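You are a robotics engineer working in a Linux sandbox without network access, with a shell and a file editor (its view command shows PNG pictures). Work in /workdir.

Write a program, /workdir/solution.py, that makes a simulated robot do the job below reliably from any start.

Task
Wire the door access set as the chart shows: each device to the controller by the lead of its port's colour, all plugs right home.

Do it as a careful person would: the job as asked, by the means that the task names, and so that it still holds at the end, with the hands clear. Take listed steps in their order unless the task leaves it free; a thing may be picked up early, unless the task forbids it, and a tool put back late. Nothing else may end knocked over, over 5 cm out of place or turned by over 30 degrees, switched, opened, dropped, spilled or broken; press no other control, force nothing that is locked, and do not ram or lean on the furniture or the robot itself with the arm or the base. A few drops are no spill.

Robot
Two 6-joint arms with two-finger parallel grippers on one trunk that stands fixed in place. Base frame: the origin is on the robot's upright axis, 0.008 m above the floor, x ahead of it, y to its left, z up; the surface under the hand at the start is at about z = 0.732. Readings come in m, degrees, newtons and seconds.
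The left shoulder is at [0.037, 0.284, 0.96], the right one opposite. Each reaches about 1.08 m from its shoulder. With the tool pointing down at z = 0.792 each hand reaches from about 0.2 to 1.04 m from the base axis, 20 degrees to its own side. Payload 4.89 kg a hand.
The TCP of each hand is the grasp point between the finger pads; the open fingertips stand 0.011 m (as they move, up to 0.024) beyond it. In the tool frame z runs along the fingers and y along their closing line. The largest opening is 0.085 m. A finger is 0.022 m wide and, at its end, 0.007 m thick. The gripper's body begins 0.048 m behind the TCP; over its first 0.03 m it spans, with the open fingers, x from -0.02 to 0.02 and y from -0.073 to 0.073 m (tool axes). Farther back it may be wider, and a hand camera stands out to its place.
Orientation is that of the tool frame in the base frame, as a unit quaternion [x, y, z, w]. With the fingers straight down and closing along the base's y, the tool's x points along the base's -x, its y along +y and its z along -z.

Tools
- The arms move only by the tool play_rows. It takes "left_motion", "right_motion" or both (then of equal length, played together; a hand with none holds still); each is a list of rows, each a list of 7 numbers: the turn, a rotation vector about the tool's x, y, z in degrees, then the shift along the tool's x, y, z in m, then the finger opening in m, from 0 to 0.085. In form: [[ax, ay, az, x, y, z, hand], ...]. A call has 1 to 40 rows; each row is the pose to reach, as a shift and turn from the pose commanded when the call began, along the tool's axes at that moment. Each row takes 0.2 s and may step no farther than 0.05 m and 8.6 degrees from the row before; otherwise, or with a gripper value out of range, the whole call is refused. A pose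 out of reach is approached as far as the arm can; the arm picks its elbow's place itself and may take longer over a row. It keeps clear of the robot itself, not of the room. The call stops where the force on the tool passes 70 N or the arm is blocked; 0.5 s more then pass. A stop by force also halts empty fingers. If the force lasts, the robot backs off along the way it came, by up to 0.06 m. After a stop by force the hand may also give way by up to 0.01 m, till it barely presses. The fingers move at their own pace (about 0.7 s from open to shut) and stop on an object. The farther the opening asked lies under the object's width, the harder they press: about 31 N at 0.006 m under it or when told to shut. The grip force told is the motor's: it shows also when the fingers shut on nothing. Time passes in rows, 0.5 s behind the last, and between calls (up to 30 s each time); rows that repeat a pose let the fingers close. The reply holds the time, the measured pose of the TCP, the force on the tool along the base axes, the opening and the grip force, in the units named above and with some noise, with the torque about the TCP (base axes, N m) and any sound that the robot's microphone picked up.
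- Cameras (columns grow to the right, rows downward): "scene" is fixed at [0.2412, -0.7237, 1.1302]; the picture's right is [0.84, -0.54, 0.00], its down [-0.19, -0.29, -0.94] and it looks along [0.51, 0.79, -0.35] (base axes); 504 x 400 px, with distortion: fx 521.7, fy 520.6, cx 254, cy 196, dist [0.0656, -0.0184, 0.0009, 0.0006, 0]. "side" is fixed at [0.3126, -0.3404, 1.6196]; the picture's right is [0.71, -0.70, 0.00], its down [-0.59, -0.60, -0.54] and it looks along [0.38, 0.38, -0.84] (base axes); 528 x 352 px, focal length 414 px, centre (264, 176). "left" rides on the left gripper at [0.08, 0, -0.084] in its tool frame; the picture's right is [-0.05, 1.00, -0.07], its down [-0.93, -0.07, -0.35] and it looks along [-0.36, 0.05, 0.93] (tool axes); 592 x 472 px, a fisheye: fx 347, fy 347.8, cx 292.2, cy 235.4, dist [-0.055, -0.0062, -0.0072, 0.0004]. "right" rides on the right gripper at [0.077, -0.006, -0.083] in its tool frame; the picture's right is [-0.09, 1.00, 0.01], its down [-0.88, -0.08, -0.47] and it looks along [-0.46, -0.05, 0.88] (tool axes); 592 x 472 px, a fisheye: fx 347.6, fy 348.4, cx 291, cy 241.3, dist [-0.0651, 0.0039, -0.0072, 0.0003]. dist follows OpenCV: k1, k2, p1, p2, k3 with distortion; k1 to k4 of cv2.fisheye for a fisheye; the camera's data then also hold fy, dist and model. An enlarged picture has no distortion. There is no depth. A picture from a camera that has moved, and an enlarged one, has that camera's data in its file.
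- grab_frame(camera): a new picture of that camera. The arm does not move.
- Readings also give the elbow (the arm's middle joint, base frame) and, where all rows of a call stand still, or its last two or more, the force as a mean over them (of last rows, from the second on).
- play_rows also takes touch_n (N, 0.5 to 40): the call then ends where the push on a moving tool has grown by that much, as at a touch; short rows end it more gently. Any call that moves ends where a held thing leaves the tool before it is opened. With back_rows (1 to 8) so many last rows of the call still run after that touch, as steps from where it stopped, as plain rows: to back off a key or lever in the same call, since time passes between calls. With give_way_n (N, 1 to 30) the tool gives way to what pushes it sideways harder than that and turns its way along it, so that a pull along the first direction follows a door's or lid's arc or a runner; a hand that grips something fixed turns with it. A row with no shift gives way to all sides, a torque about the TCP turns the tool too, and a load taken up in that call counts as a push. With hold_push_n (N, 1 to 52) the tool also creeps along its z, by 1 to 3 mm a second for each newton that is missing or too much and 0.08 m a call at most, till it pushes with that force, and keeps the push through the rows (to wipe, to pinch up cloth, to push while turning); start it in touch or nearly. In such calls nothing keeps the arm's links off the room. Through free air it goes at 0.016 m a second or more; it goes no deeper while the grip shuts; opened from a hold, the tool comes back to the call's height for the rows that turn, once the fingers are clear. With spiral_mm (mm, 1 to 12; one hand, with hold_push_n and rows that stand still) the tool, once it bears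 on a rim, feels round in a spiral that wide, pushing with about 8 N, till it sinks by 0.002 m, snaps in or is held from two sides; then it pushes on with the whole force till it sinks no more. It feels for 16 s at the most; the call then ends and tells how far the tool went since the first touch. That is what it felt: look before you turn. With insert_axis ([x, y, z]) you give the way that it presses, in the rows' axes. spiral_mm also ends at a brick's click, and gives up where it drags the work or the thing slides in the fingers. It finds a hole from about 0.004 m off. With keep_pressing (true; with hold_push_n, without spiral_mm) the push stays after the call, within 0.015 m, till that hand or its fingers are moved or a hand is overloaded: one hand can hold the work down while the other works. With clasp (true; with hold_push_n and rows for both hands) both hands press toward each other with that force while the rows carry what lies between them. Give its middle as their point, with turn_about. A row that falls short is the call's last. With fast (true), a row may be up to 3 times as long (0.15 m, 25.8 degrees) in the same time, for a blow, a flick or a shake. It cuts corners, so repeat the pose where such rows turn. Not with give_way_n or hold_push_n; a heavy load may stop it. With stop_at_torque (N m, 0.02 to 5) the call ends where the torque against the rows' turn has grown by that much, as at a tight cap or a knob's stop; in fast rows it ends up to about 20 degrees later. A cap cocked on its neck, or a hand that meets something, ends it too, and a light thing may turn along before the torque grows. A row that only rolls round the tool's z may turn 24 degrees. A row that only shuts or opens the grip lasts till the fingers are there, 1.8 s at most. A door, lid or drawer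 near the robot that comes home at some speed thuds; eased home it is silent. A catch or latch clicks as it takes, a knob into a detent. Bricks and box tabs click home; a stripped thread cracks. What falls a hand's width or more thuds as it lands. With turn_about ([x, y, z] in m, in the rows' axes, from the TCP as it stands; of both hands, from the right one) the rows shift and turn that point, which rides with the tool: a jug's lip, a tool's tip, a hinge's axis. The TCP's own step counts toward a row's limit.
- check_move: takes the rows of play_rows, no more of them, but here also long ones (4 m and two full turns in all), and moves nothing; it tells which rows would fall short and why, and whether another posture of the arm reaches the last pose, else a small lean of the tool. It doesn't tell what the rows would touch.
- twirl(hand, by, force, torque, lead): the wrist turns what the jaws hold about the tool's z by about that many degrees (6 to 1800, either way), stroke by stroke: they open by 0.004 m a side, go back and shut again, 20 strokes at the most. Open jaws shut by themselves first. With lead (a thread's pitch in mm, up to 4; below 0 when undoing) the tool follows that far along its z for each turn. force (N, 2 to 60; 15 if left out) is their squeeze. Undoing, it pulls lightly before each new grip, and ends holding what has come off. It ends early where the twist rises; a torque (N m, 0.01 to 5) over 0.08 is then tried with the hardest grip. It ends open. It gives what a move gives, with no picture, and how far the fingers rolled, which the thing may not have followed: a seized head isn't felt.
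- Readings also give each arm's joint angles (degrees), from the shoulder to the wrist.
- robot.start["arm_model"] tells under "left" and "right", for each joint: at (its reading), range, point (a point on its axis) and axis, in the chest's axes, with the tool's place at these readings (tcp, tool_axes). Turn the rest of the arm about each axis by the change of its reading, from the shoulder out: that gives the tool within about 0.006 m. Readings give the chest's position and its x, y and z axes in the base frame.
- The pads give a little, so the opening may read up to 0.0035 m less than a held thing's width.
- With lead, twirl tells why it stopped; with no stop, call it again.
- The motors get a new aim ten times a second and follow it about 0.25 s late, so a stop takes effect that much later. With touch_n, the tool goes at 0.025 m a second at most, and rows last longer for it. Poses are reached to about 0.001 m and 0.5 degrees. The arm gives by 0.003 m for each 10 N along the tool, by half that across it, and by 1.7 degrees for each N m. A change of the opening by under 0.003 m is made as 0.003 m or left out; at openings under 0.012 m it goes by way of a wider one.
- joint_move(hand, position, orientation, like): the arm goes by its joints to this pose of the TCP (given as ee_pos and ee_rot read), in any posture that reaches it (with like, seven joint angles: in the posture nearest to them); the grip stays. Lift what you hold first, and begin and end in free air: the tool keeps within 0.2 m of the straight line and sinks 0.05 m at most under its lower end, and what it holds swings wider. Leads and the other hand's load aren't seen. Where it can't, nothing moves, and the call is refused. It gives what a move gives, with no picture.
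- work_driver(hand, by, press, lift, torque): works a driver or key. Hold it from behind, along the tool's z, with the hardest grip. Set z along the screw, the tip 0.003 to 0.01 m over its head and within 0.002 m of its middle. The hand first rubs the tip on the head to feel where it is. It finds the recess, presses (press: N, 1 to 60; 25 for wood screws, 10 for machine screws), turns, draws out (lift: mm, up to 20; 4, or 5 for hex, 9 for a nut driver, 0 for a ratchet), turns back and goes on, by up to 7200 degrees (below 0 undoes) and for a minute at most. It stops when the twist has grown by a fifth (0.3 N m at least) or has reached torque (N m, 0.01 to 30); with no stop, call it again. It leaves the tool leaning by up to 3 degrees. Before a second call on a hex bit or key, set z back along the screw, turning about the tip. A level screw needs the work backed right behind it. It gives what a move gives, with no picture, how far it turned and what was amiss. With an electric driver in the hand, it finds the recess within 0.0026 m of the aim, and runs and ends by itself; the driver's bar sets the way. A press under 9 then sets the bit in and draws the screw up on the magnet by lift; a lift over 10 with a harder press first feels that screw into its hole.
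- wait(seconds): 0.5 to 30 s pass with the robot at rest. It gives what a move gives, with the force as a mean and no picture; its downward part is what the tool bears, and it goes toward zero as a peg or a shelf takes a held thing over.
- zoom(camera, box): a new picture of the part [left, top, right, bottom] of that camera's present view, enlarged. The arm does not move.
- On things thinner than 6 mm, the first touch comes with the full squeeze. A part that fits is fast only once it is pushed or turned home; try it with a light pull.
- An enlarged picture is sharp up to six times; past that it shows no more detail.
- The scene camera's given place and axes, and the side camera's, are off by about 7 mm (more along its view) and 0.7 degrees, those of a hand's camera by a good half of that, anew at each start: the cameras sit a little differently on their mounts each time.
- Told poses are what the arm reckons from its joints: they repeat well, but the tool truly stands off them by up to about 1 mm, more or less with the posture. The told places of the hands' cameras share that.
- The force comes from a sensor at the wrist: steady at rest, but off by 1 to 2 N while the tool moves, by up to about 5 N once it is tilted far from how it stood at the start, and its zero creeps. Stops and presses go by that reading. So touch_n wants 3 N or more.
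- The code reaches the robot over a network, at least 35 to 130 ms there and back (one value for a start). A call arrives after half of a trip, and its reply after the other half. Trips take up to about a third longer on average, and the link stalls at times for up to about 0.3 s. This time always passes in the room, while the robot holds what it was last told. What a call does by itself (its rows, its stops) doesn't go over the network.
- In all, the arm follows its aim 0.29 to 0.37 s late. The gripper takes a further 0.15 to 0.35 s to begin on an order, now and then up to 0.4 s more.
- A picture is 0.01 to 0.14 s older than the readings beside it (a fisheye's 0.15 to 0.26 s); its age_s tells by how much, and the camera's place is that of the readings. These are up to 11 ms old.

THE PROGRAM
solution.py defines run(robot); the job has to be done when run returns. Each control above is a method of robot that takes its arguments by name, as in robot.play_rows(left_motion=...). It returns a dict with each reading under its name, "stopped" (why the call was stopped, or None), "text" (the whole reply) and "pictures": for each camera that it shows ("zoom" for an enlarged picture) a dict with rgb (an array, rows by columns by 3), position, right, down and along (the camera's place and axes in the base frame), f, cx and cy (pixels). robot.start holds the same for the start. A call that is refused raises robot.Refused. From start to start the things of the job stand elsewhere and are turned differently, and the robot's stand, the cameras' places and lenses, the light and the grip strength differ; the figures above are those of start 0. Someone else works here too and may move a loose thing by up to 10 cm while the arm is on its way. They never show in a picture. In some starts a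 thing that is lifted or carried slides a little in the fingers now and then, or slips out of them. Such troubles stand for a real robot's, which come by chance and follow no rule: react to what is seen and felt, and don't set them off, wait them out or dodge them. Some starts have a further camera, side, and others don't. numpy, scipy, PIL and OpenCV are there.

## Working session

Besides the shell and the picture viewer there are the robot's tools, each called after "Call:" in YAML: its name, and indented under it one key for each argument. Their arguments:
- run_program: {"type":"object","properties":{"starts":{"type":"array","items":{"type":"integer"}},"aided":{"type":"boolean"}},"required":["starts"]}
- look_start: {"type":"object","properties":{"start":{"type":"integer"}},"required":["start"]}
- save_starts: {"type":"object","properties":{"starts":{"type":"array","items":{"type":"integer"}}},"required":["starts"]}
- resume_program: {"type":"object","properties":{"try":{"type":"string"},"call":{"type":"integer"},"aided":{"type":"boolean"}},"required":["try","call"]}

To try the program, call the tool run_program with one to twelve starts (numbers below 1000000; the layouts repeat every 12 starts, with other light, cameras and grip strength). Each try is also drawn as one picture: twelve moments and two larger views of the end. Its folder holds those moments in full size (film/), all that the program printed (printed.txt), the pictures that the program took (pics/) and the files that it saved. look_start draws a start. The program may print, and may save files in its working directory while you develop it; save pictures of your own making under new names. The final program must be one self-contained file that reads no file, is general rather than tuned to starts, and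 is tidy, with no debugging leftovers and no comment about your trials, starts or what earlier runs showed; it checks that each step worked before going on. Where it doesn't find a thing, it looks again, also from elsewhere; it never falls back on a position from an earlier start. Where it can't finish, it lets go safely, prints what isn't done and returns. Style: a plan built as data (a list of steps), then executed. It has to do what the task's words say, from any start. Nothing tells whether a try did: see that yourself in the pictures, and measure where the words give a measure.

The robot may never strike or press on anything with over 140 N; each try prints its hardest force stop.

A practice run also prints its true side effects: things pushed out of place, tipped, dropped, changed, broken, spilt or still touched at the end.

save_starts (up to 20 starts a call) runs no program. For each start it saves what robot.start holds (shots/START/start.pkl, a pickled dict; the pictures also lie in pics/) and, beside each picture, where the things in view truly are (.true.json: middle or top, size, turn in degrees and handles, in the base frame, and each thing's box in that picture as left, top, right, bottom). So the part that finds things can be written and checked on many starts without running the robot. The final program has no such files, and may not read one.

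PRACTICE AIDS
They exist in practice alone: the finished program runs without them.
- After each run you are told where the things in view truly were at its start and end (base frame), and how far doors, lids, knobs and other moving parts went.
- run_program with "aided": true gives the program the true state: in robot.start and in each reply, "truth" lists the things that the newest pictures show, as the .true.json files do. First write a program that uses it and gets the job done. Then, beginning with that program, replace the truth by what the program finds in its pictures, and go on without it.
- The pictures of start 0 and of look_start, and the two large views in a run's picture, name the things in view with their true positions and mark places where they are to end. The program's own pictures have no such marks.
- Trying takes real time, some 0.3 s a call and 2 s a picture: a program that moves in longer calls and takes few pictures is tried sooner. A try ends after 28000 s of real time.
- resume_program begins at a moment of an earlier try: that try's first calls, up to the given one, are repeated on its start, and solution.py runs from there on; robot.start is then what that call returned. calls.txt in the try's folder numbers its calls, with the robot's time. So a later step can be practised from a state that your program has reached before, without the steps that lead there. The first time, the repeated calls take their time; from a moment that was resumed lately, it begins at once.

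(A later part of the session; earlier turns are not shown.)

View /workdir/v/a.png

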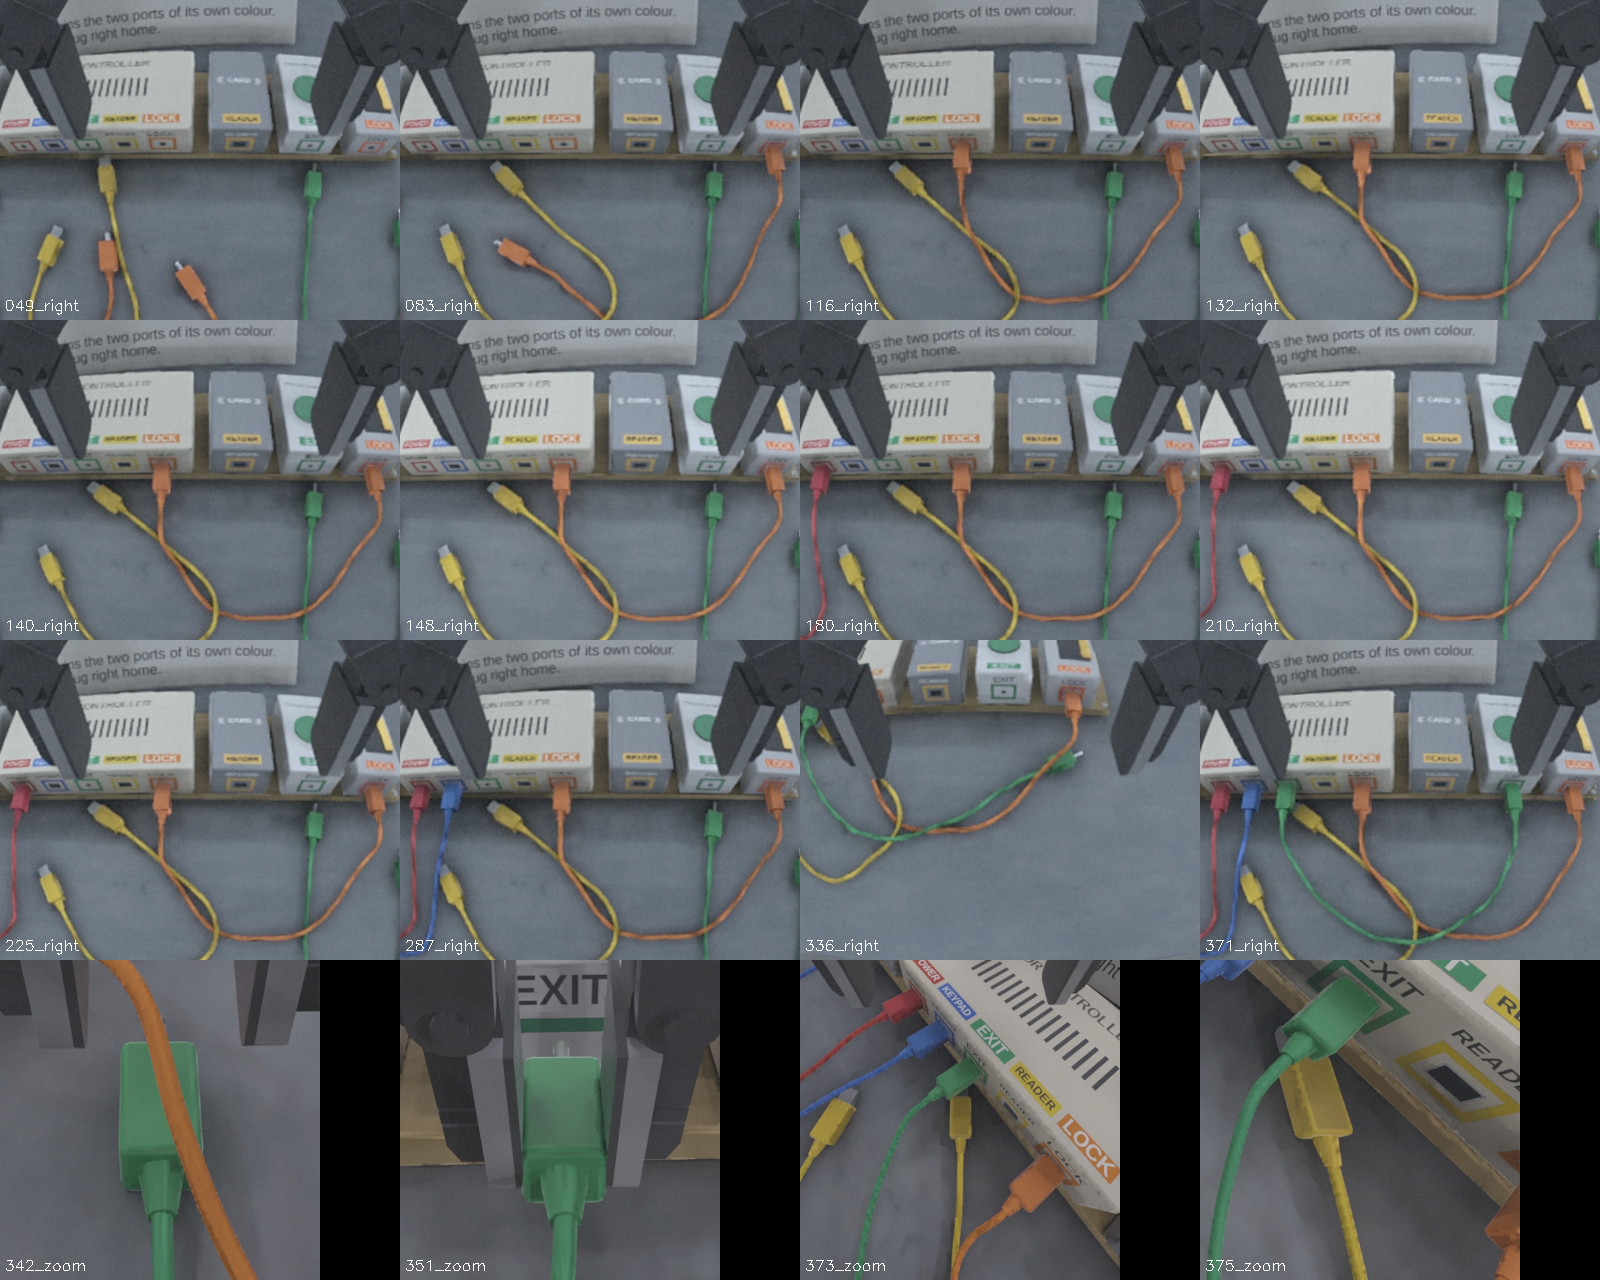

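```bash
cd /workdir && ls && wc -l src/* && cat build.sh && cat src/a_base.py
```

```text
b1.py
b2.py
b3.py
b4.py
b5.py
build.sh
chk15.py
chk15b.py
chk15c.py
core.py
data
dbg.py
ds.py
e1.py
e2.py
e3.py
e4.py
ed.py
explib.py
final.py
final_v1.py
final_v2.py
final_v3.py
h1.py
harness.py
harness2.py
k0.py
ld.py
lg.py
mont.py
mv.py
pics
pv.py
rj.py
runs
shots
solution.py
src
start0
sv.py
t1.py
t10.py
t11.py
t12.py
t13.py
t14.py
t15.py
t2.py
t3.py
t4.py
t5.py
t6.py
t7.py
t8.py
t9.py
v
  157 src/a_base.py
  222 src/b_ports.py
  253 src/c_plugs.py
  144 src/d_arm.py
  237 src/e_site.py
  677 src/f_job.py
 1690 total
cat src/[a-y]_*.py dbg.py > core.py
cat src/[a-y]_*.py | grep -v '# DEV$' > final.py
cp core.py solution.py
"""Wires the door access set: every lead joins the two ports of its colour.

The hand cameras find and measure the ports and the loose plugs. Each plug is picked up, measured
again in the fingers and pushed in until it has snapped and meets its stop; at the end every port is
looked at once more. Lengths are in metres, angles in radians and forces in newtons.
"""
import contextlib
import functools
import itertools
from collections import Counter
from dataclasses import dataclass, field, replace

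import cv2
import numpy as np
from scipy import ndimage
from scipy.optimize import least_squares, linear_sum_assignment
from scipy.spatial import ConvexHull
from scipy.spatial.transform import Rotation

HANDS = ("left", "right")
SIDE = {"left": 1.0, "right": -1.0}
HUES = {"red": -2.0, "orange": 22.0, "yellow": 48.0, "green": 132.0, "blue": 218.0}     # degrees
UP = np.array([0.0, 0.0, 1.0])
FINGER_HALF = 0.011         # half a finger's width
FINGER_THICKNESS = 0.0075
FINGER_TIP = 0.0238         # how far the tips of nearly shut fingers stand beyond the TCP


# ---------------------------------------------------------------- geometry

def turn(vector):
    """Rotation matrix of a rotation vector in radians."""
    return cv2.Rodrigues(np.asarray(vector, float))[0]


def heading(yaw):
    """Axes (ahead, left, up) of a level thing that is turned by yaw radians."""
    return turn([0.0, 0.0, yaw])


def tool_axes(yaw, lean):
    """Tool axes with a level closing line and the fingers leaning ahead from straight down."""
    return heading(yaw) @ turn([0.0, -lean, 0.0]) @ np.diag([-1.0, 1.0, -1.0])


def yaw_of(direction):
    return float(np.arctan2(direction[1], direction[0]))


def wrap(angle, full=2 * np.pi):
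    return (angle + full / 2) % full - full / 2


def unit(vector):
    return vector / (np.linalg.norm(vector, axis=-1, keepdims=True) + 1e-12)


@dataclass
class Pose:
    at: np.ndarray
    axes: np.ndarray

    def __mul__(self, other):
        return Pose(self.at + self.axes @ other.at, self.axes @ other.axes)

    def inverse(self):
        return Pose(-self.axes.T @ self.at, self.axes.T)

    def out(self, points):
        """Points of this frame in the frame around it."""
        return np.asarray(points, float) @ self.axes.T + self.at

    def into(self, points):
        return (np.asarray(points, float) - self.at) @ self.axes

    def shifted(self, shift):
        return Pose(self.at + np.asarray(shift, float), self.axes)

    def angle_to(self, other):
        return float(Rotation.from_matrix(self.axes.T @ other.axes).magnitude())

    @property
    def yaw(self):
        return yaw_of(self.axes[:, 0])

    @property
    def roll(self):
        return float(np.arctan2(self.axes[2, 1], self.axes[2, 2]))

    def nudged(self, change):
        """The pose after a shift and a turn (six numbers) along its own axes."""
        return self * Pose(np.asarray(change[:3], float), turn(change[3:6]))

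    def rolled(self, angle):
        return self.nudged([0, 0, 0, angle, 0, 0])


class View:
    """One picture with the model of its camera."""

    def __init__(self, picture, hand=None, fix=np.zeros(6)):
        self.rgb = np.ascontiguousarray(picture["rgb"])
        self.hand = hand
        axes = np.column_stack([picture["right"], picture["down"], picture["along"]])
        self.told = Pose(np.array(picture["position"], float), Rotation.from_matrix(axes).as_matrix())
        self.pose = self.told.nudged(fix)
        self.focal = np.array([picture["f"], picture.get("fy", picture["f"])], float)
        self.centre = np.array([picture["cx"], picture["cy"]], float) - 0.5
        self.fisheye = np.array(picture["dist"], float) if picture.get("model") == "fisheye" else None

    def _bend(self, angle):
        return np.polyval(np.r_[self.fisheye[::-1], 1.0], angle * angle)

    def pixels_of_local(self, local):
        if self.fisheye is None:
            flat = local[..., :2] / np.maximum(local[..., 2:], 1e-4)
        else:
            radius = np.hypot(local[..., 0], local[..., 1]) + 1e-12
            angle = np.minimum(np.arctan2(radius, local[..., 2]), 1.3)
            flat = local[..., :2] * (angle * self._bend(angle) / radius)[..., None]
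        return flat * self.focal + self.centre

    def pixels(self, points):
        return self.pixels_of_local(self.pose.into(points))

    def local_rays(self, pixels):
        flat = (np.asarray(pixels, float) - self.centre) / self.focal
        if self.fisheye is not None:
            radius = np.linalg.norm(flat, axis=-1) + 1e-12
            angle = radius
            for _ in range(10):
                angle = np.minimum(radius / self._bend(angle), 1.3)
            flat = flat * (np.tan(angle) / radius)[..., None]
        return unit(np.concatenate([flat, np.ones_like(flat[..., :1])], -1))

    def rays(self, pixels):
        return self.local_rays(pixels) @ self.pose.axes.T

    def on_level(self, pixels, z):
        rays = self.rays(pixels)
        return self.pose.at + rays * ((z - self.pose.at[2]) / np.minimum(rays[..., 2:], -1e-3))

    def inside(self, pixels, margin=2):
        rows, columns = self.rgb.shape[:2]
        return np.all((pixels >= margin) & (pixels <= np.array([columns, rows]) - 1 - margin), axis=-1)

    def sample(self, points, image=None):
        """The picture's values at a grid of points in the room, and which of them it covers."""
        pixels = self.pixels(points).astype(np.float32)
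        image = self.rgb if image is None else image
        values = cv2.remap(image, pixels, None, cv2.INTER_LINEAR, borderMode=cv2.BORDER_REPLICATE)
        return values, self.inside(pixels)


def hue_of(rgb):
    return float(cv2.cvtColor(np.float32(rgb).reshape(1, 1, 3), cv2.COLOR_RGB2HSV)[0, 0, 0])
```

```bash
cd /workdir && cat src/c_plugs.py
```

```text
# ---------------------------------------------------------------- finding the plugs

BODY_HALF = np.array([0.015, 0.008, 0.007])     # a plug's body; its x points to the tip
BODY_ROUNDING = 0.0021
BOOT_LENGTH = 0.012
BOOT_RADIUS = 0.0046
TIP_LENGTH = {"red": 0.0095, "orange": 0.0095, "yellow": 0.013, "green": 0.014, "blue": 0.013}
FLAT_TIPS = ("yellow", "blue")
SATURATIONS = {"red": 0.67, "orange": 0.74, "yellow": 0.75, "green": 0.5, "blue": 0.6}
HIDDEN = 0.4                                    # a mask's value where another lead is in the way
BOX = np.array(list(itertools.product((-1.0, 1.0), repeat=3)))


class Palette:
    """The leads' colours as one camera shows them."""

    def __init__(self):
        self.hues, self.saturations = dict(HUES), dict(SATURATIONS)

    def masks(self, rgb):
        hue, saturation, value = np.moveaxis(cv2.cvtColor(np.float32(rgb), cv2.COLOR_RGB2HSV), -1, 0)
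        off = np.array([abs(wrap(hue - own, 360)) for own in self.hues.values()])
        nearest, vivid = off.argmin(0), saturation * value > 10
        return {colour: (nearest == k) & vivid & (off[k] < (30 if colour in ("green", "blue") else 16))
                & (saturation > self.saturations[colour] - 0.2) for k, colour in enumerate(self.hues)}

    def learn(self, rgb):
        """Adapts to pixels that show nothing but leads and table."""
        hsv = cv2.cvtColor(np.float32(rgb), cv2.COLOR_RGB2HSV)
        for _ in range(3):
            for colour, mask in self.masks(rgb).items():
                mask = ndimage.binary_erosion(mask)
                if mask.sum() > 200:
                    self.hues[colour] = HUES[colour] + np.median(wrap(hsv[mask][:, 0] - HUES[colour], 360))
                    self.saturations[colour] = np.median(hsv[mask][:, 1])

    def shot(self, view, colour):
        """A view with the mask of one lead."""
        masks = self.masks(cv2.GaussianBlur(view.rgb, (0, 0), 1.0))
        own = masks.pop(colour)
        others = cv2.dilate(cv2.erode(np.uint8(np.any(list(masks.values()), axis=0)), disc(2)), disc(6))
        return view, np.float32(np.where(own, 1.0, HIDDEN * others))


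@dataclass(eq=False)
class Plug:
    colour: str
    pose: Pose
    quality: float = 0.0

    @property
    def cant(self):
        """How far it is rolled from lying on one of its faces."""
        return wrap(self.pose.roll, np.pi / 2)


def disc(radius):
    return cv2.getStructuringElement(cv2.MORPH_ELLIPSE, (2 * round(radius) + 1,) * 2)


def plug_template(yaw, slant, step, size):
    """Weights that answer to a lying plug's outline in a picture laid on the table."""
    def shadow(points):
        points = points @ heading(yaw).T
        flat = (points[:, :2] - points[:, 2:] * slant) / step + size // 2
        canvas = np.zeros((size, size), np.uint8)
        return cv2.fillConvexPoly(canvas, cv2.convexHull(np.int32(np.rint(flat[:, ::-1] * 8))), 1, shift=3)

    def grown(mask, by):
        return cv2.dilate(mask, disc(by / step)) > 0

    body = shadow(BOX * (BODY_HALF - 0.0012))
    boot = shadow(BOX * [0.007, 0.0015, 0.001] - [BODY_HALF[0] + 0.007, 0, 0])
    border = grown(body, 0.005) & ~grown(body, 0.002) & ~grown(boot, 0.003)
    boot = (boot > 0) & (body == 0)
    return np.float32(0.75 * body / body.sum() + 0.25 * boot / max(boot.sum(), 1) - 0.9 * border / border.sum())


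def spot_plugs(mask, grid, eye, colour):
    """Rough poses of the plugs in one colour's mask, which lies on a level grid seen from eye."""
    step = float(np.linalg.norm(grid[1, 0] - grid[0, 0]))
    axes = heading(yaw_of(grid[1, 0] - grid[0, 0]))
    thick = cv2.distanceTransform(cv2.morphologyEx(np.uint8(mask), cv2.MORPH_CLOSE, disc(0.003 / step)), cv2.DIST_L2, 5)
    blobs = ndimage.label(ndimage.binary_dilation(thick > 0.0042 / step, iterations=round(0.008 / step)))[0]
    size = round(0.07 / step) | 1
    yaws = np.radians(np.arange(-180, 180, 6))
    found = []
    for part in ndimage.find_objects(blobs):
        part = tuple(slice(max(0, s.start - size // 2), s.stop + size // 2) for s in part)
        ray = (grid[part].mean((0, 1)) - eye) @ axes
        patch = np.float32(mask[part])
        scores = np.array([cv2.filter2D(patch, -1, plug_template(yaw, ray[:2] / ray[2], step, size),
                                        borderType=cv2.BORDER_CONSTANT) for yaw in yaws])
        best = scores.max(0)
        for row, column in np.argwhere((best == ndimage.maximum_filter(best, round(0.012 / step))) & (best > 0.45)):
            pose = Pose(grid[part][row, column], axes @ heading(yaws[scores[:, row, column].argmax()]))
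            found.append(Plug(colour, pose, float(best[row, column])))
    return distinct(found)


def distinct(plugs):
    """The best plugs first, without those that would overlap a better one."""
    kept = []
    for plug in sorted(plugs, key=lambda plug: -plug.quality):
        if not any((abs(other.pose.into(plug.pose.at)[:2]) < (0.024, 0.013)).all() for other in kept):
            kept.append(plug)
    return kept


def outline(view, pose, scale):
    """A plug's outline in a view, but for the part at its boot.

    Gives points on the body's core, which the rounding surrounds, and the outline's directions there,
    both in the plug's frame.
    """
    eye, spacing = pose.into(view.pose.at), 0.0005
    corners = BOX * (BODY_HALF - BODY_ROUNDING) * scale
    ring = corners[ConvexHull(view.pixels(pose.out(corners))).vertices]
    points, directions = [], []
    for a, b, c in zip(ring, np.roll(ring, -1, axis=0), np.roll(ring, -2, axis=0)):
        sight = unit(b - eye)
        coming, going = (edge - sight * (edge @ sight) for edge in (b - a, c - b))
        shares = np.linspace(0, 1, int(np.linalg.norm(coming) / spacing))[:, None]
        bend = np.arccos(np.clip(unit(coming) @ unit(going), -1, 1))
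        turns = np.linspace(0, 1, int(bend * BODY_ROUNDING / spacing) + 2)[1:-1, None]
        points += [a + shares * (b - a), b + 0 * turns]
        directions += [unit(b - a) + 0 * shares, unit(unit(coming) * (1 - turns) + unit(going) * turns)]
    points, directions = np.vstack(points), np.vstack(directions)
    places, normals = outward(view, pose, points, directions)
    boot = pose.out(np.outer(-BODY_HALF[0] - np.linspace(0.0, 0.02, 9), [1.0, 0, 0])) - view.pose.at
    rays = unit(places + normals * BODY_ROUNDING - view.pose.at)
    free = np.linalg.norm(np.cross(rays[:, None], boot), axis=2).min(1) > BOOT_RADIUS
    return points[free], directions[free]


def outward(view, pose, points, directions):
    """Outline points in the room, and the outline's outward normals across the lines of sight."""
    places = pose.out(points)
    normals = unit(np.cross(directions @ pose.axes.T, places - view.pose.at))
    return places, normals * np.sign(np.sum(normals * (places - pose.at), axis=1, keepdims=True))


def outline_rays(view, mask, pose, scale, reach, usable):
    """Rays to the borders of the mask that lie within reach of the usable part of the expected outline."""
    points, directions = outline(view, pose, scale)
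    places, normals = outward(view, pose, points, directions)
    wanted = usable(places, normals) if usable else np.ones(len(points), bool)
    step, pad = 0.00008, 10
    offsets = np.arange(-round(reach / step) - pad, round(reach / step) + pad + 1) * step
    lines = places[:, None] + normals[:, None] * (offsets + BODY_ROUNDING * scale)[None, :, None]
    values, seen = view.sample(lines, mask)
    values = ndimage.uniform_filter1d(values, 5, axis=1)
    inside, clear = values > 0.5, np.roll(abs(values - HIDDEN) > 0.01, -7, axis=1)
    border = (inside[:, :-1] & (~inside & seen & clear)[:, 1:])[:, pad:-pad]
    nearest = np.where(border, abs(offsets[pad:-pad - 1]), 1.0).argmin(1) + pad
    slope = np.linalg.norm(ndimage.gaussian_filter1d(np.float32(view.sample(lines)[0]), 1.2, axis=1, order=1), axis=2)
    near = nearest[:, None] + np.arange(-8, 6)
    weights = np.take_along_axis(slope, near, axis=1)
    weights = np.clip(weights - weights.max(1, keepdims=True) * 0.6, 0, None) + 1e-9
    edges = places + normals * ((weights * offsets[near]).sum(1) / weights.sum(1) + BODY_ROUNDING * scale)[:, None]
    visible = wanted & clear[:, len(offsets) // 2]
    keep = visible & border.any(1)
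    return points[keep], directions[keep], unit(edges - view.pose.at)[keep], max(visible.sum(), 0.7 * wanted.sum())


def fit_plug(shots, guess, spread, scale, reaches=(0.003, 0.002, 0.001, 0.0007), usable=None):
    """Fits a plug's body to its outline in the shots (view, mask); spread tells how far the guess may be off.

    The last shot is taken as exact, the others may have been taken from a little beside their told places.
    """
    spread = np.r_[spread, np.full(3 * len(shots) - 3, 0.0004)]
    change, share = np.zeros(len(spread)), 0.0

    def poses(scaled):
        values = scaled * spread
        pose = guess.pose.nudged(values[:6])
        return [pose.shifted(shift) for shift in values[6:].reshape(-1, 3)] + [pose]

    def misfits(scaled, edges):
        result = []
        for (view, _), pose, (points, directions, rays, _) in zip(shots, poses(scaled), edges):
            places, normals = outward(view, pose, points, directions)
            depths = np.linalg.norm(places - view.pose.at, axis=1)
            sharpness = np.minimum(1.0, 0.00015 * view.focal[0] / depths)
            result.append((np.sum(normals * rays, axis=1) * depths - BODY_ROUNDING * scale) * sharpness)
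        return np.concatenate(result)

    def residuals(scaled, edges, reach):
        misfit = misfits(scaled, edges)
        return np.r_[misfit / np.sqrt(1 + (misfit / (0.4 * reach)) ** 2) / max(0.0004, 0.4 * reach), scaled]

    for reach in reaches:
        found = [outline_rays(view, mask, pose, scale, reach, usable) for (view, mask), pose in zip(shots, poses(change))]
        change = least_squares(residuals, change, args=(found, reach), method="lm", max_nfev=12 * len(spread)).x
        share = np.sum(abs(misfits(change, found)) < 0.00025) / max(1, sum(edge[-1] for edge in found))
    return Plug(guess.colour, poses(change)[-1], float(share))


def overlap(shots, pose, scale):
    """How well a pose's outline has the masks just inside it and not just outside it."""
    offsets = np.array([-0.003, -0.0018, -0.0006, 0.0006, 0.0018, 0.003])
    scores = []
    for view, mask in shots:
        places, normals = outward(view, pose, *outline(view, pose, scale))
        lines = places[:, None] + normals[:, None] * (BODY_ROUNDING + offsets[:, None])
        scores.append(np.mean(view.sample(lines, mask)[0] * -np.sign(offsets)))
    return 2 * np.mean(scores)


def fit_loose_plug(shots, guess, scale):
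    """Fits a plug that may also be propped up, tilted, rolled or reversed, on the first view's line of sight."""
    spread = [0.003, 0.003, 0.003, 0.2, 0.15, 0.1]
    best = fit_plug(shots, guess, spread, scale)
    if best.quality < 0.8:
        sight, level = unit(shots[0][0].pose.at - guess.pose.at), heading(guess.pose.yaw)
        poses = [Pose(guess.pose.at + sight * rise, level @ turn([0, pitch, 0]) @ turn([roll, 0, 0]))
                 for rise in np.arange(0.0, 0.045, 0.003) for pitch in (-0.4, -0.2, 0.0, 0.2, 0.4)
                 for roll in (0.0, -0.5, 0.5, np.pi / 2) if rise > 0.012 * abs(pitch) - 0.001]
        for pose in sorted(poses, key=lambda pose: -overlap(shots, pose, scale))[:3]:
            fit = fit_plug(shots, Plug(guess.colour, pose), spread, scale)
            best = fit if fit.quality > best.quality + 0.05 else best
    beyond = np.outer(BODY_HALF[0] + np.linspace(0.004, 0.018, 8), [1.0, 0, 0])[None]
    ahead, behind = (np.mean([view.sample(best.pose.out(way * beyond), mask)[0] for view, mask in shots])
                     for way in (1, -1))
    if ahead > behind + 0.3:
        return fit_plug(shots, Plug(best.colour, best.pose.nudged([0, 0, 0, 0, 0, np.pi])), spread, scale)
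    return best


def fit_held_plug(shot, guess, tool, scale, play, good):
    """Fits a plug between the fingers; unless the fit is good, also as if it had slid, pitched or rolled."""
    def off_the_pads(places, normals):
        x, _, z = tool.into(places).T
        return (abs(x) > FINGER_HALF + 0.001) | (z > FINGER_TIP + 0.001) | (abs(normals @ tool.axes[:, 1]) < 0.75)

    best = fit_plug([shot], guess, [play, 0.001, 0.002, 0.01, 0.1, 0.01], scale, usable=off_the_pads)
    if best.quality < good or best.pose.angle_to(guess.pose) > 0.1:
        slides = (-0.006, -0.003, 0.0, 0.003, 0.006)
        poses = [Pose(guess.pose.at + tool.axes @ [x, 0, z], turn(tool.axes[:, 1] * pitch) @ guess.pose.axes).rolled(roll)
                 for x in slides for z in slides for pitch in (-0.4, -0.2, 0.0, 0.2, 0.4)
                 for roll in (0.0, -0.3, 0.3, -0.7, 0.7, -1.3, 1.3)]
        for pose in sorted(poses, key=lambda pose: -overlap([shot], pose, scale))[:6]:
            fit = fit_plug([shot], Plug(guess.colour, pose), [0.002, 0.001, 0.002, 0.1, 0.1, 0.03], scale,
                           usable=off_the_pads)
            best = fit if fit.quality > best.quality + 0.05 else best
    return best


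def level_grid(low, high, z, step):
    x, y = np.meshgrid(np.arange(low[0], high[0], step), np.arange(low[1], high[1], step), indexing="ij")
    return np.stack([x, y, np.full_like(x, z)], -1)
```

```bash
cd /workdir && cat src/d_arm.py src/e_site.py
```

```text
# ---------------------------------------------------------------- the arms

OPEN = 0.085
MOST_ROWS = 40
MOST_TURN = 0.14            # in one row


def swing(start, end):
    """The turn from one tool pose to another, the way round that does not wind up the wrist."""
    short = Rotation.from_matrix(start.axes.T @ end.axes).as_rotvec()
    first, last = (wrap(yaw_of(pose.axes[:, 1]) - np.pi / 2) for pose in (start, end))
    return short - 2 * np.pi * unit(short) * (abs(last - first) > np.pi and np.linalg.norm(short) > 0.5)


def row_count(start, end, step):
    rows = max(np.linalg.norm(end.at - start.at) / step, np.linalg.norm(swing(start, end)) / MOST_TURN)
    return max(1, int(np.ceil(rows)))


def between(start, end, count):
    whole_turn = swing(start, end)
    return [Pose(start.at + (end.at - start.at) * share, start.axes @ turn(whole_turn * share))
            for share in np.arange(1, count + 1) / count]


def together(targets, rest=3):
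    """Moves open, empty hands at once, each in a straight line; targets maps the arms to their poses."""
    count = max(row_count(arm.aim, target, 0.045) for arm, target in targets.items())
    paths = {arm: between(arm.aim, target, count) + [target] * rest for arm, target in targets.items()}
    for first in range(0, count + rest, MOST_ROWS):
        rows = {}
        for arm, path in paths.items():
            arm.asked_width = OPEN
            rows.update(arm.rows(path[first:first + MOST_ROWS]))
        reply = arm.robot.play_rows(**rows)
        for arm, path in paths.items():
            arm.arrive(reply, path[:first + MOST_ROWS][-1])
        if reply["stopped"]:
            return reply["stopped"]
    return None


class Arm:
    """One arm with its gripper and its camera."""

    def __init__(self, robot, hand):
        self.robot, self.hand = robot, hand
        self.fix = np.zeros(6)
        self.asked_width = min(OPEN, robot.start[f"{hand}_width"])
        self.read(robot.start)
        self.aim = self.pose
        self.wide = View(robot.start["pictures"][hand], hand)
        self.mounts = [self.pose.inverse() * self.wide.told]
        model = robot.start["arm_model"][hand]
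        points, axes = np.array(model["point"]), np.array(model["axis"])
        self.shoulder = np.array(robot.start["chest position"]) + points[0] @ np.array(robot.start["chest axes"])
        self.length = sum(np.linalg.norm(np.cross(points[b] - points[a], axes[1])) for a, b in ((1, 3), (3, 4)))
        self.offsets = ((points[5] - points[0]) @ axes[1], abs((points[6] - points[5]) @ axes[5]),
                        abs((np.array(model["tcp"]) - points[5]) @ axes[6]))

    def read(self, reply):
        self.reply = reply
        self.pose = Pose(np.array(reply[f"{self.hand}_ee_pos"], float),
                         Rotation.from_quat(reply[f"{self.hand}_ee_rot"]).as_matrix())
        self.force = np.array(reply[f"{self.hand}_contact_force"], float)
        self.width = float(reply[f"{self.hand}_width"])

    @property
    def mount(self):
        """The camera's told pose in the tool frame."""
        return Pose(np.median([m.at for m in self.mounts], axis=0),
                    Rotation.from_matrix([m.axes for m in self.mounts]).mean().as_matrix())

    def spare_reach(self, pose):
        """How much farther the arm could stretch at this pose of the tool."""
        sideways, wrist, tool = self.offsets
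        knuckle = pose.at - tool * pose.axes[:, 2] - self.shoulder
        normal = heading(yaw_of(knuckle) - np.arcsin(np.clip(sideways / np.hypot(*knuckle[:2]), -1, 1)))[:, 1]
        end = knuckle - sideways * normal - wrist * unit(np.cross(pose.axes[:, 2], normal))
        return self.length - np.linalg.norm(end)

    def rows(self, poses):
        changes = [self.aim.inverse() * pose for pose in poses]
        return {f"{self.hand}_motion": [[*Rotation.from_matrix(change.axes).as_rotvec(degrees=True).tolist(),
                                         *change.at.tolist(), float(self.asked_width)] for change in changes]}

    def arrive(self, reply, target):
        """Takes in the reply to a move; tells why it stopped early, or None."""
        self.read(reply)
        astray = np.linalg.norm(self.pose.at - target.at) > 0.003 + 0.0003 * np.linalg.norm(self.force)
        self.aim = self.pose if reply["stopped"] or astray or self.pose.angle_to(target) > 0.05 else target
        return reply["stopped"]

    def play(self, poses, **options):
        return self.arrive(self.robot.play_rows(**self.rows(poses), **options), poses[-1])

    def go(self, *targets, width=None, step=0.04, rest=0, **options):
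        """Moves in straight lines through the targets, at most step metres a row."""
        if width is not None:
            self.asked_width = width
        poses = [pose for start, end in zip((self.aim, *targets), targets)
                 for pose in between(start, end, row_count(start, end, step))] + [targets[-1]] * rest
        for first in range(0, len(poses), MOST_ROWS):
            stopped = self.play(poses[first:first + MOST_ROWS], **options)
            if stopped:
                return stopped
        return None

    def settle(self, target, within=0.0004):
        """Takes out what is left between the reading and a target close by."""
        for _ in range(2):
            if np.linalg.norm(self.pose.at - target.at) > within:
                self.aim = self.pose
                self.go(target, step=0.004)
        self.aim = self.pose

    def heard(self, sound):
        return any(line.startswith("heard") and sound in line for line in self.reply["text"].splitlines())

    def _view(self, reply):
        view = View(next(iter(reply["pictures"].values())), self.hand, self.fix)
        if len(self.mounts) < 12:
            self.mounts.append(self.pose.inverse() * view.told)
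        return view

    def look(self):
        return self._view(self.robot.grab_frame(camera=self.hand))

    def look_at(self, point, radius):
        """An enlarged picture of a ball round the point."""
        local = (self.pose * self.mount).nudged(self.fix).into(point)
        rows, columns = self.wide.rgb.shape[:2]
        half = np.clip(self.wide.focal[0] * np.arctan(radius / np.linalg.norm(local)), 50, rows / 2 - 1)
        u, v = np.clip(self.wide.pixels_of_local(local), half, [columns - half, rows - half])
        box = [int(u - half), int(v - half), int(u + half), int(v + half)]
        return self._view(self.robot.zoom(camera=self.hand, box=box))

    def viewpoint(self, point, yaw, lean, distance, ahead=0.3, roll=0.0):
        """Tool pose from which the camera sees the point that far off, that many radians ahead of the fingers' line."""
        axes = turn(heading(yaw)[:, 0] * roll) @ tool_axes(yaw, lean)
        seen_at = self.mount.at + distance * np.array([-np.sin(ahead), 0.0, np.cos(ahead)])
        return Pose(np.asarray(point) - axes @ seen_at, axes)



# ---------------------------------------------------------------- the work place

PORT_HEIGHT = 0.034         # of the ports over the board's underside, at full scale
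DEVICE_TOP = 0.032          # over the ports
# Length, half width and half height of the room before a port for its plug's body, boot and stiff cable end.
PLUGGED_ROOM = ((0.033, 0.01, 0.009), (0.044, 0.006, 0.006), (0.058, 0.004, 0.004))


class Board:
    """The devices on their board, as measured."""

    def __init__(self, ports, scale):
        self.ports, self.scale = ports, scale
        self.half = BODY_HALF * scale
        self.pose = Pose((ports[0].pose.at + ports[-1].pose.at) / 2, ports[0].pose.axes)
        self.half_length = np.linalg.norm(ports[0].pose.at - self.pose.at) + 0.06
        self.table_heights = [self.pose.at[2] - PORT_HEIGHT * scale] * 3

    @property
    def table(self):
        """Height of the table top, from the ports and from the plugs seen lying on it."""
        return float(np.median(self.table_heights))

    def distance(self, points):
        """How far points lie before the devices' faces."""
        return -self.pose.into(points)[..., 0]

    def covers(self, points, margin):
        """Which points lie over the board or within a margin of it."""
        local = self.pose.into(points)
        return (local[..., 0] > -margin) & (abs(local[..., 1]) < self.half_length + margin)

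    def is_hit_by(self, points):
        """Whether any of the points lies in a device or in a plug that sticks in its port."""
        hit = self.covers(points, 0.004) & (points[:, 2] < self.pose.at[2] + DEVICE_TOP)
        for port in self.ports:
            if port.filled:
                local = abs(port.pose.into(points))
                hit |= (local[:, None] < PLUGGED_ROOM).all(2).any(1)
        return bool(hit.any())

    def seat(self, port):
        """Pose of a plug that is right home in the port."""
        return Pose(port.pose.out([-self.half[0], 0.0, 0.0]), port.pose.axes)

    def footing(self, plug):
        """Level pose under a loose plug, as low as the fingertips should go."""
        bottom = plug.pose.at[2] - abs(plug.pose.axes[2, 1:]) @ self.half[1:]
        return Pose(np.r_[plug.pose.at[:2], max(self.table, bottom) + 0.0008], heading(plug.pose.yaw))

    def empty_ports(self, colour):
        return [port for port in self.ports if port.colour == colour and not port.filled]

    def burial(self, port, points, with_cable=True):
        """How badly a plug in this port and its half of the lead's loop would cover plugs lying at these points."""
        x, y, _ = np.moveaxis(port.pose.into(points), -1, 0)
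        cost = 5.0 * np.exp(-(np.minimum(x + 0.05, 0.0) ** 2 + y ** 2) / 0.033 ** 2)
        if with_cable:
            span = max((port.pose.into(other.pose.at)[1] for other in self.ports if other.colour == port.colour), key=abs)
            angles = np.linspace(0.0, np.pi / 2, 25)
            loop = np.hypot(x[..., None] + 0.04 + (0.17 - 0.25 * abs(span)) * np.sin(angles),
                            y[..., None] - span / 2 * (1 - np.cos(angles)))
            cost = cost + 3.0 * np.exp(-(loop.min(-1) / 0.022) ** 2)
        return cost


class Map:
    """The leads in one picture, laid on a level grid."""

    def __init__(self, view, palette, board, grid):
        self.view, self.grid, self.board = view, grid, board
        self.step = float(np.linalg.norm(grid[1, 0] - grid[0, 0]))
        self.origin = Pose(grid[0, 0], heading(yaw_of(grid[1, 0] - grid[0, 0])))
        self.rgb, self.seen = view.sample(grid, cv2.GaussianBlur(view.rgb, (0, 0), 0.7))
        bare = self.seen & ~board.covers(grid, 0.005)
        self.masks = {colour: mask & bare for colour, mask in palette.masks(self.rgb).items()}

    def cells(self, points):
        """Rows and columns of points in the room."""
        return self.origin.into(points)[..., :2] / self.step

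    def flattened(self, points):
        """Where points in the room appear on the grid's level."""
        eye = self.view.pose.at
        return eye + (points - eye) * (self.origin.at[2] - eye[2]) / (points[..., 2:] - eye[2])

    def values(self, image, points):
        return ndimage.map_coordinates(np.float32(image), np.moveaxis(self.cells(points), -1, 0), order=1)

    def covered(self, points):
        """Mask of the cells that the hull of these points hides."""
        hull = cv2.convexHull(np.int32(np.rint(self.cells(self.flattened(points))[:, ::-1] * 8)))
        return cv2.fillConvexPoly(np.zeros(self.seen.shape, np.uint8), hull, 1, shift=3) > 0

    def loose_plugs(self, colour):
        bridged = cv2.morphologyEx(np.uint8(self.masks[colour]), cv2.MORPH_CLOSE, disc(0.0035 / self.step)) > 0
        mask = bridged & ndimage.binary_closing(np.any(list(self.masks.values()), axis=0))
        for port in self.board.ports:
            if port.filled:
                mask = mask & ~self.covered(port.pose.out(BOX * [0.018, 0.008, 0.007] - [0.018, 0, 0]))
        return spot_plugs(mask, self.grid, self.view.pose.at, colour)

    def crossings(self, colour):
        """The places at which each other lead lies across this one."""
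        labels, _ = ndimage.label(self.masks[colour], np.ones((3, 3)))
        pieces = np.flatnonzero(np.bincount(labels.ravel()) * self.step ** 2 > 3e-5)[1:]
        gaps = sum(cv2.dilate(np.uint8(labels == piece), disc(0.008 / self.step)) for piece in pieces) > 1
        spots = {name: ndimage.label(ndimage.binary_dilation(gaps & mask, iterations=3))[0]
                 for name, mask in self.masks.items() if name != colour}
        return {name: [self.grid[part].mean((0, 1)) for part in ndimage.find_objects(labels)]
                for name, labels in spots.items()}

    def cable(self, plug, length=0.11, stride=0.004):
        """Level poses along the cable behind a plug, from its boot on; their x points to the plug."""
        ridge = cv2.GaussianBlur(np.float32(self.masks[plug.colour]), (0, 0), 0.002 / self.step)
        at, yaw = self.flattened(plug.pose.out([-self.board.half[0] - BOOT_LENGTH / 2, 0, 0])), plug.pose.yaw
        bends, ahead = np.linspace(-0.4, 0.4, 17), np.array([1.0, 2.0, 3.0, 5.0])[:, None, None] * stride
        poses, hidden = [], 0
        for _ in range(int(length / stride)):
            ways = -np.c_[np.cos(yaw + bends), np.sin(yaw + bends), 0 * bends]
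            best = np.argmax([0.4, 0.3, 0.2, 0.1] @ self.values(ridge, at + ways * ahead) - 0.3 * bends ** 2)
            at, yaw = at + ways[best] * stride, yaw + bends[best]
            hidden = hidden + 1 if self.values(ridge, at[None])[0] < 0.3 else 0
            if hidden > 7:
                break
            if not hidden:
                poses.append(Pose(at, heading(yaw)))
        return poses

    def obstacles(self, plug, others):
        """Masks of the cables and of the solid things round a plug."""
        half = self.board.half
        own = np.uint8(self.covered(plug.pose.out(BOX * (half + 0.0008 + self.step)))
                       | self.covered(plug.pose.out(BOX * [0.008, 0.0062, 0.004] - [half[0] + 0.008, 0, 0])))
        cable = [pose.at for pose in self.cable(plug)]
        if cable:
            cv2.polylines(own, [np.int32(np.rint(self.cells(cable)[:, ::-1]))], False, 1, round(0.009 / self.step))
        rest = [np.uint8(mask & ((own == 0) | (colour != plug.colour))) for colour, mask in self.masks.items()]
        cables = cv2.morphologyEx(np.max(rest, axis=0), cv2.MORPH_OPEN, disc(0.001 / self.step)) > 0
        solids = np.any([cv2.morphologyEx(mask, cv2.MORPH_OPEN, disc(0.0055 / self.step)) for mask in rest], axis=0)
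        for other in others:
            tip = TIP_LENGTH[other.colour] / 2
            solids |= self.covered(other.pose.out(BOX * (half - 0.001)))
            solids |= self.covered(other.pose.out(BOX * [tip, 0.006 if other.colour in FLAT_TIPS else 0.002, 0.002]
                                                  + [half[0] + tip, 0, 0]))
        return cables, solids


# ---------------------------------------------------------------- ways to grip a plug

def backed(pose, distance):
    """A tool pose, drawn back along the fingers."""
    return pose.shifted(-distance * pose.axes[:, 2])


def tips_at(point, yaw, lean):
    """Tool pose that has the fingertips' lowest edge on the level of a point and their middle over it."""
    return backed(Pose(point + FINGER_HALF * abs(np.sin(lean)) * UP, tool_axes(yaw, lean)), FINGER_TIP)


def gripper_points(opening):
    """Points that fill the fingers and their links, in the tool frame."""
    x, y, height = (part.ravel() for part in np.meshgrid((-1, 0, 1), np.linspace(-1, 1, 9), np.arange(0, 0.08, 0.005)))
    wide = opening / 2 + np.interp(height, (0.0, 0.006, 0.02, 0.05, 0.094), (FINGER_THICKNESS, 0.012, 0.016, 0.034, 0.056))
    deep = np.where(height < 0.037, FINGER_HALF, np.where(abs(y) > 0.8, 0.0135, 0.02))
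    return np.c_[x * deep, y * wide, FINGER_TIP - height]


@dataclass
class Grip:
    """A way to take hold of a plug."""
    kind: str                # "body"; "sweep": the body, after pushing a cable off it; "cable": behind its boot
    place: Pose              # level pose between the fingertips
    opening: float
    cost: float
    entry: tuple = (0.0, 0.0, 0.0)      # where the shut fingers come down for a sweep, from the place
    lean: float = 0.0
    cant: float = 0.0        # sideways lean, for a plug that lies on a corner

    @property
    def tool(self):
        clearance = (self.opening / 2 + FINGER_THICKNESS) * abs(np.sin(self.cant))
        return self.place.shifted(clearance * UP).rolled(self.cant) * tips_at(np.zeros(3), 0.0, self.lean)

    @property
    def sweep(self):
        """Tool poses with the fingertips just higher than the plug: at the entry and over the place."""
        over = backed(self.tool, 2 * BODY_HALF[2] + 0.0007)
        return over.shifted(self.place.axes @ self.entry), over

    def fits(self, board):
        if self.kind == "sweep" and board.is_hit_by(self.sweep[0].out(gripper_points(0.0))):
            return False
        return not board.is_hit_by(self.tool.out(gripper_points(self.opening)))


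def grips_of(plug, ground, cables):
    board = ground.board
    level = board.footing(plug)
    width = 2 * abs(level.axes[:, 1] @ plug.pose.axes) @ BODY_HALF
    gaps, cant = (0.0018, 0.003, 0.005), 0.3 * np.sign(plug.cant) * (abs(plug.cant) > 0.4)
    grips = [Grip("body", level.nudged([-back, (left - right) / 2, 0, 0, 0, 0]), width + left + right,
                  150 * abs(back - 0.002) + 0.001 / left + 0.001 / right, cant=cant)
             for back in (0.0, 0.002, 0.005, 0.008, 0.011) for left in gaps for right in gaps]
    grips += [Grip("sweep", level.nudged([-back, 0, 0, 0, 0, 0]), width + 0.006,
                   3.0 + 100 * back + 40 * radius + 0.5 * np.cos(angle),
                   (radius * np.cos(angle), radius * np.sin(angle), 0.0))
              for back in (0.002, 0.008) for radius in (0.014, 0.022, 0.032) for angle in np.radians(range(0, 360, 30))]
    cable = ground.cable(plug)
    crossed = [ground.values(cables, np.linspace(a.at, b.at, 4)).max() > 0.5 for a, b in zip(cable, cable[1:])]
    for index, pose in enumerate(cable[1:-2], 1):
        place = Pose(np.r_[pose.at[:2], board.table + 0.0005], pose.axes)
        cost = (3.2 + 20 * np.linalg.norm(pose.at - plug.pose.at) + 1.5 * any(crossed[index:])
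                + 100 * max(0.0, board.distance(pose.at) - 0.23))
        grips += [Grip("cable", place, opening, cost + 0.012 / opening) for opening in (0.013, 0.018)]
    return grips


def rated_grips(plug, ground, obstacles):
    """The grips of a plug, each with the cost of what the fingers would land on or shut in."""
    cables, solids = np.float32(obstacles)
    images = cables, solids, cv2.GaussianBlur(cables + 2 * solids, (0, 0), 0.002 / ground.step) + ~ground.seen

    def footprint(place, opening):
        x, y = np.meshgrid(np.linspace(-1, 1, 23) * FINGER_HALF, np.linspace(-1, 1, 41) * (opening / 2 + FINGER_THICKNESS))
        points = ground.flattened(place.out(np.stack([x, y, 0 * x + BODY_HALF[2]], -1)))
        return *(ground.values(image, points) for image in images), abs(y) < opening / 2 - 0.001

    def cost(grip):
        cable, solid, doubt, inside = footprint(grip.place, grip.opening)
        if grip.kind == "sweep":
            return 0.8 * solid.sum() + 0.04 * footprint(grip.place.nudged([*grip.entry, 0, 0, 0]), 0.0)[2].sum()
        return 0.8 * solid.sum() + 0.12 * cable[inside].sum() + min(2.5, 0.03 * cable[~inside].sum() + 0.02 * doubt.sum())

    return [replace(grip, cost=grip.cost + cost(grip)) for grip in grips_of(plug, ground, cables)]
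```

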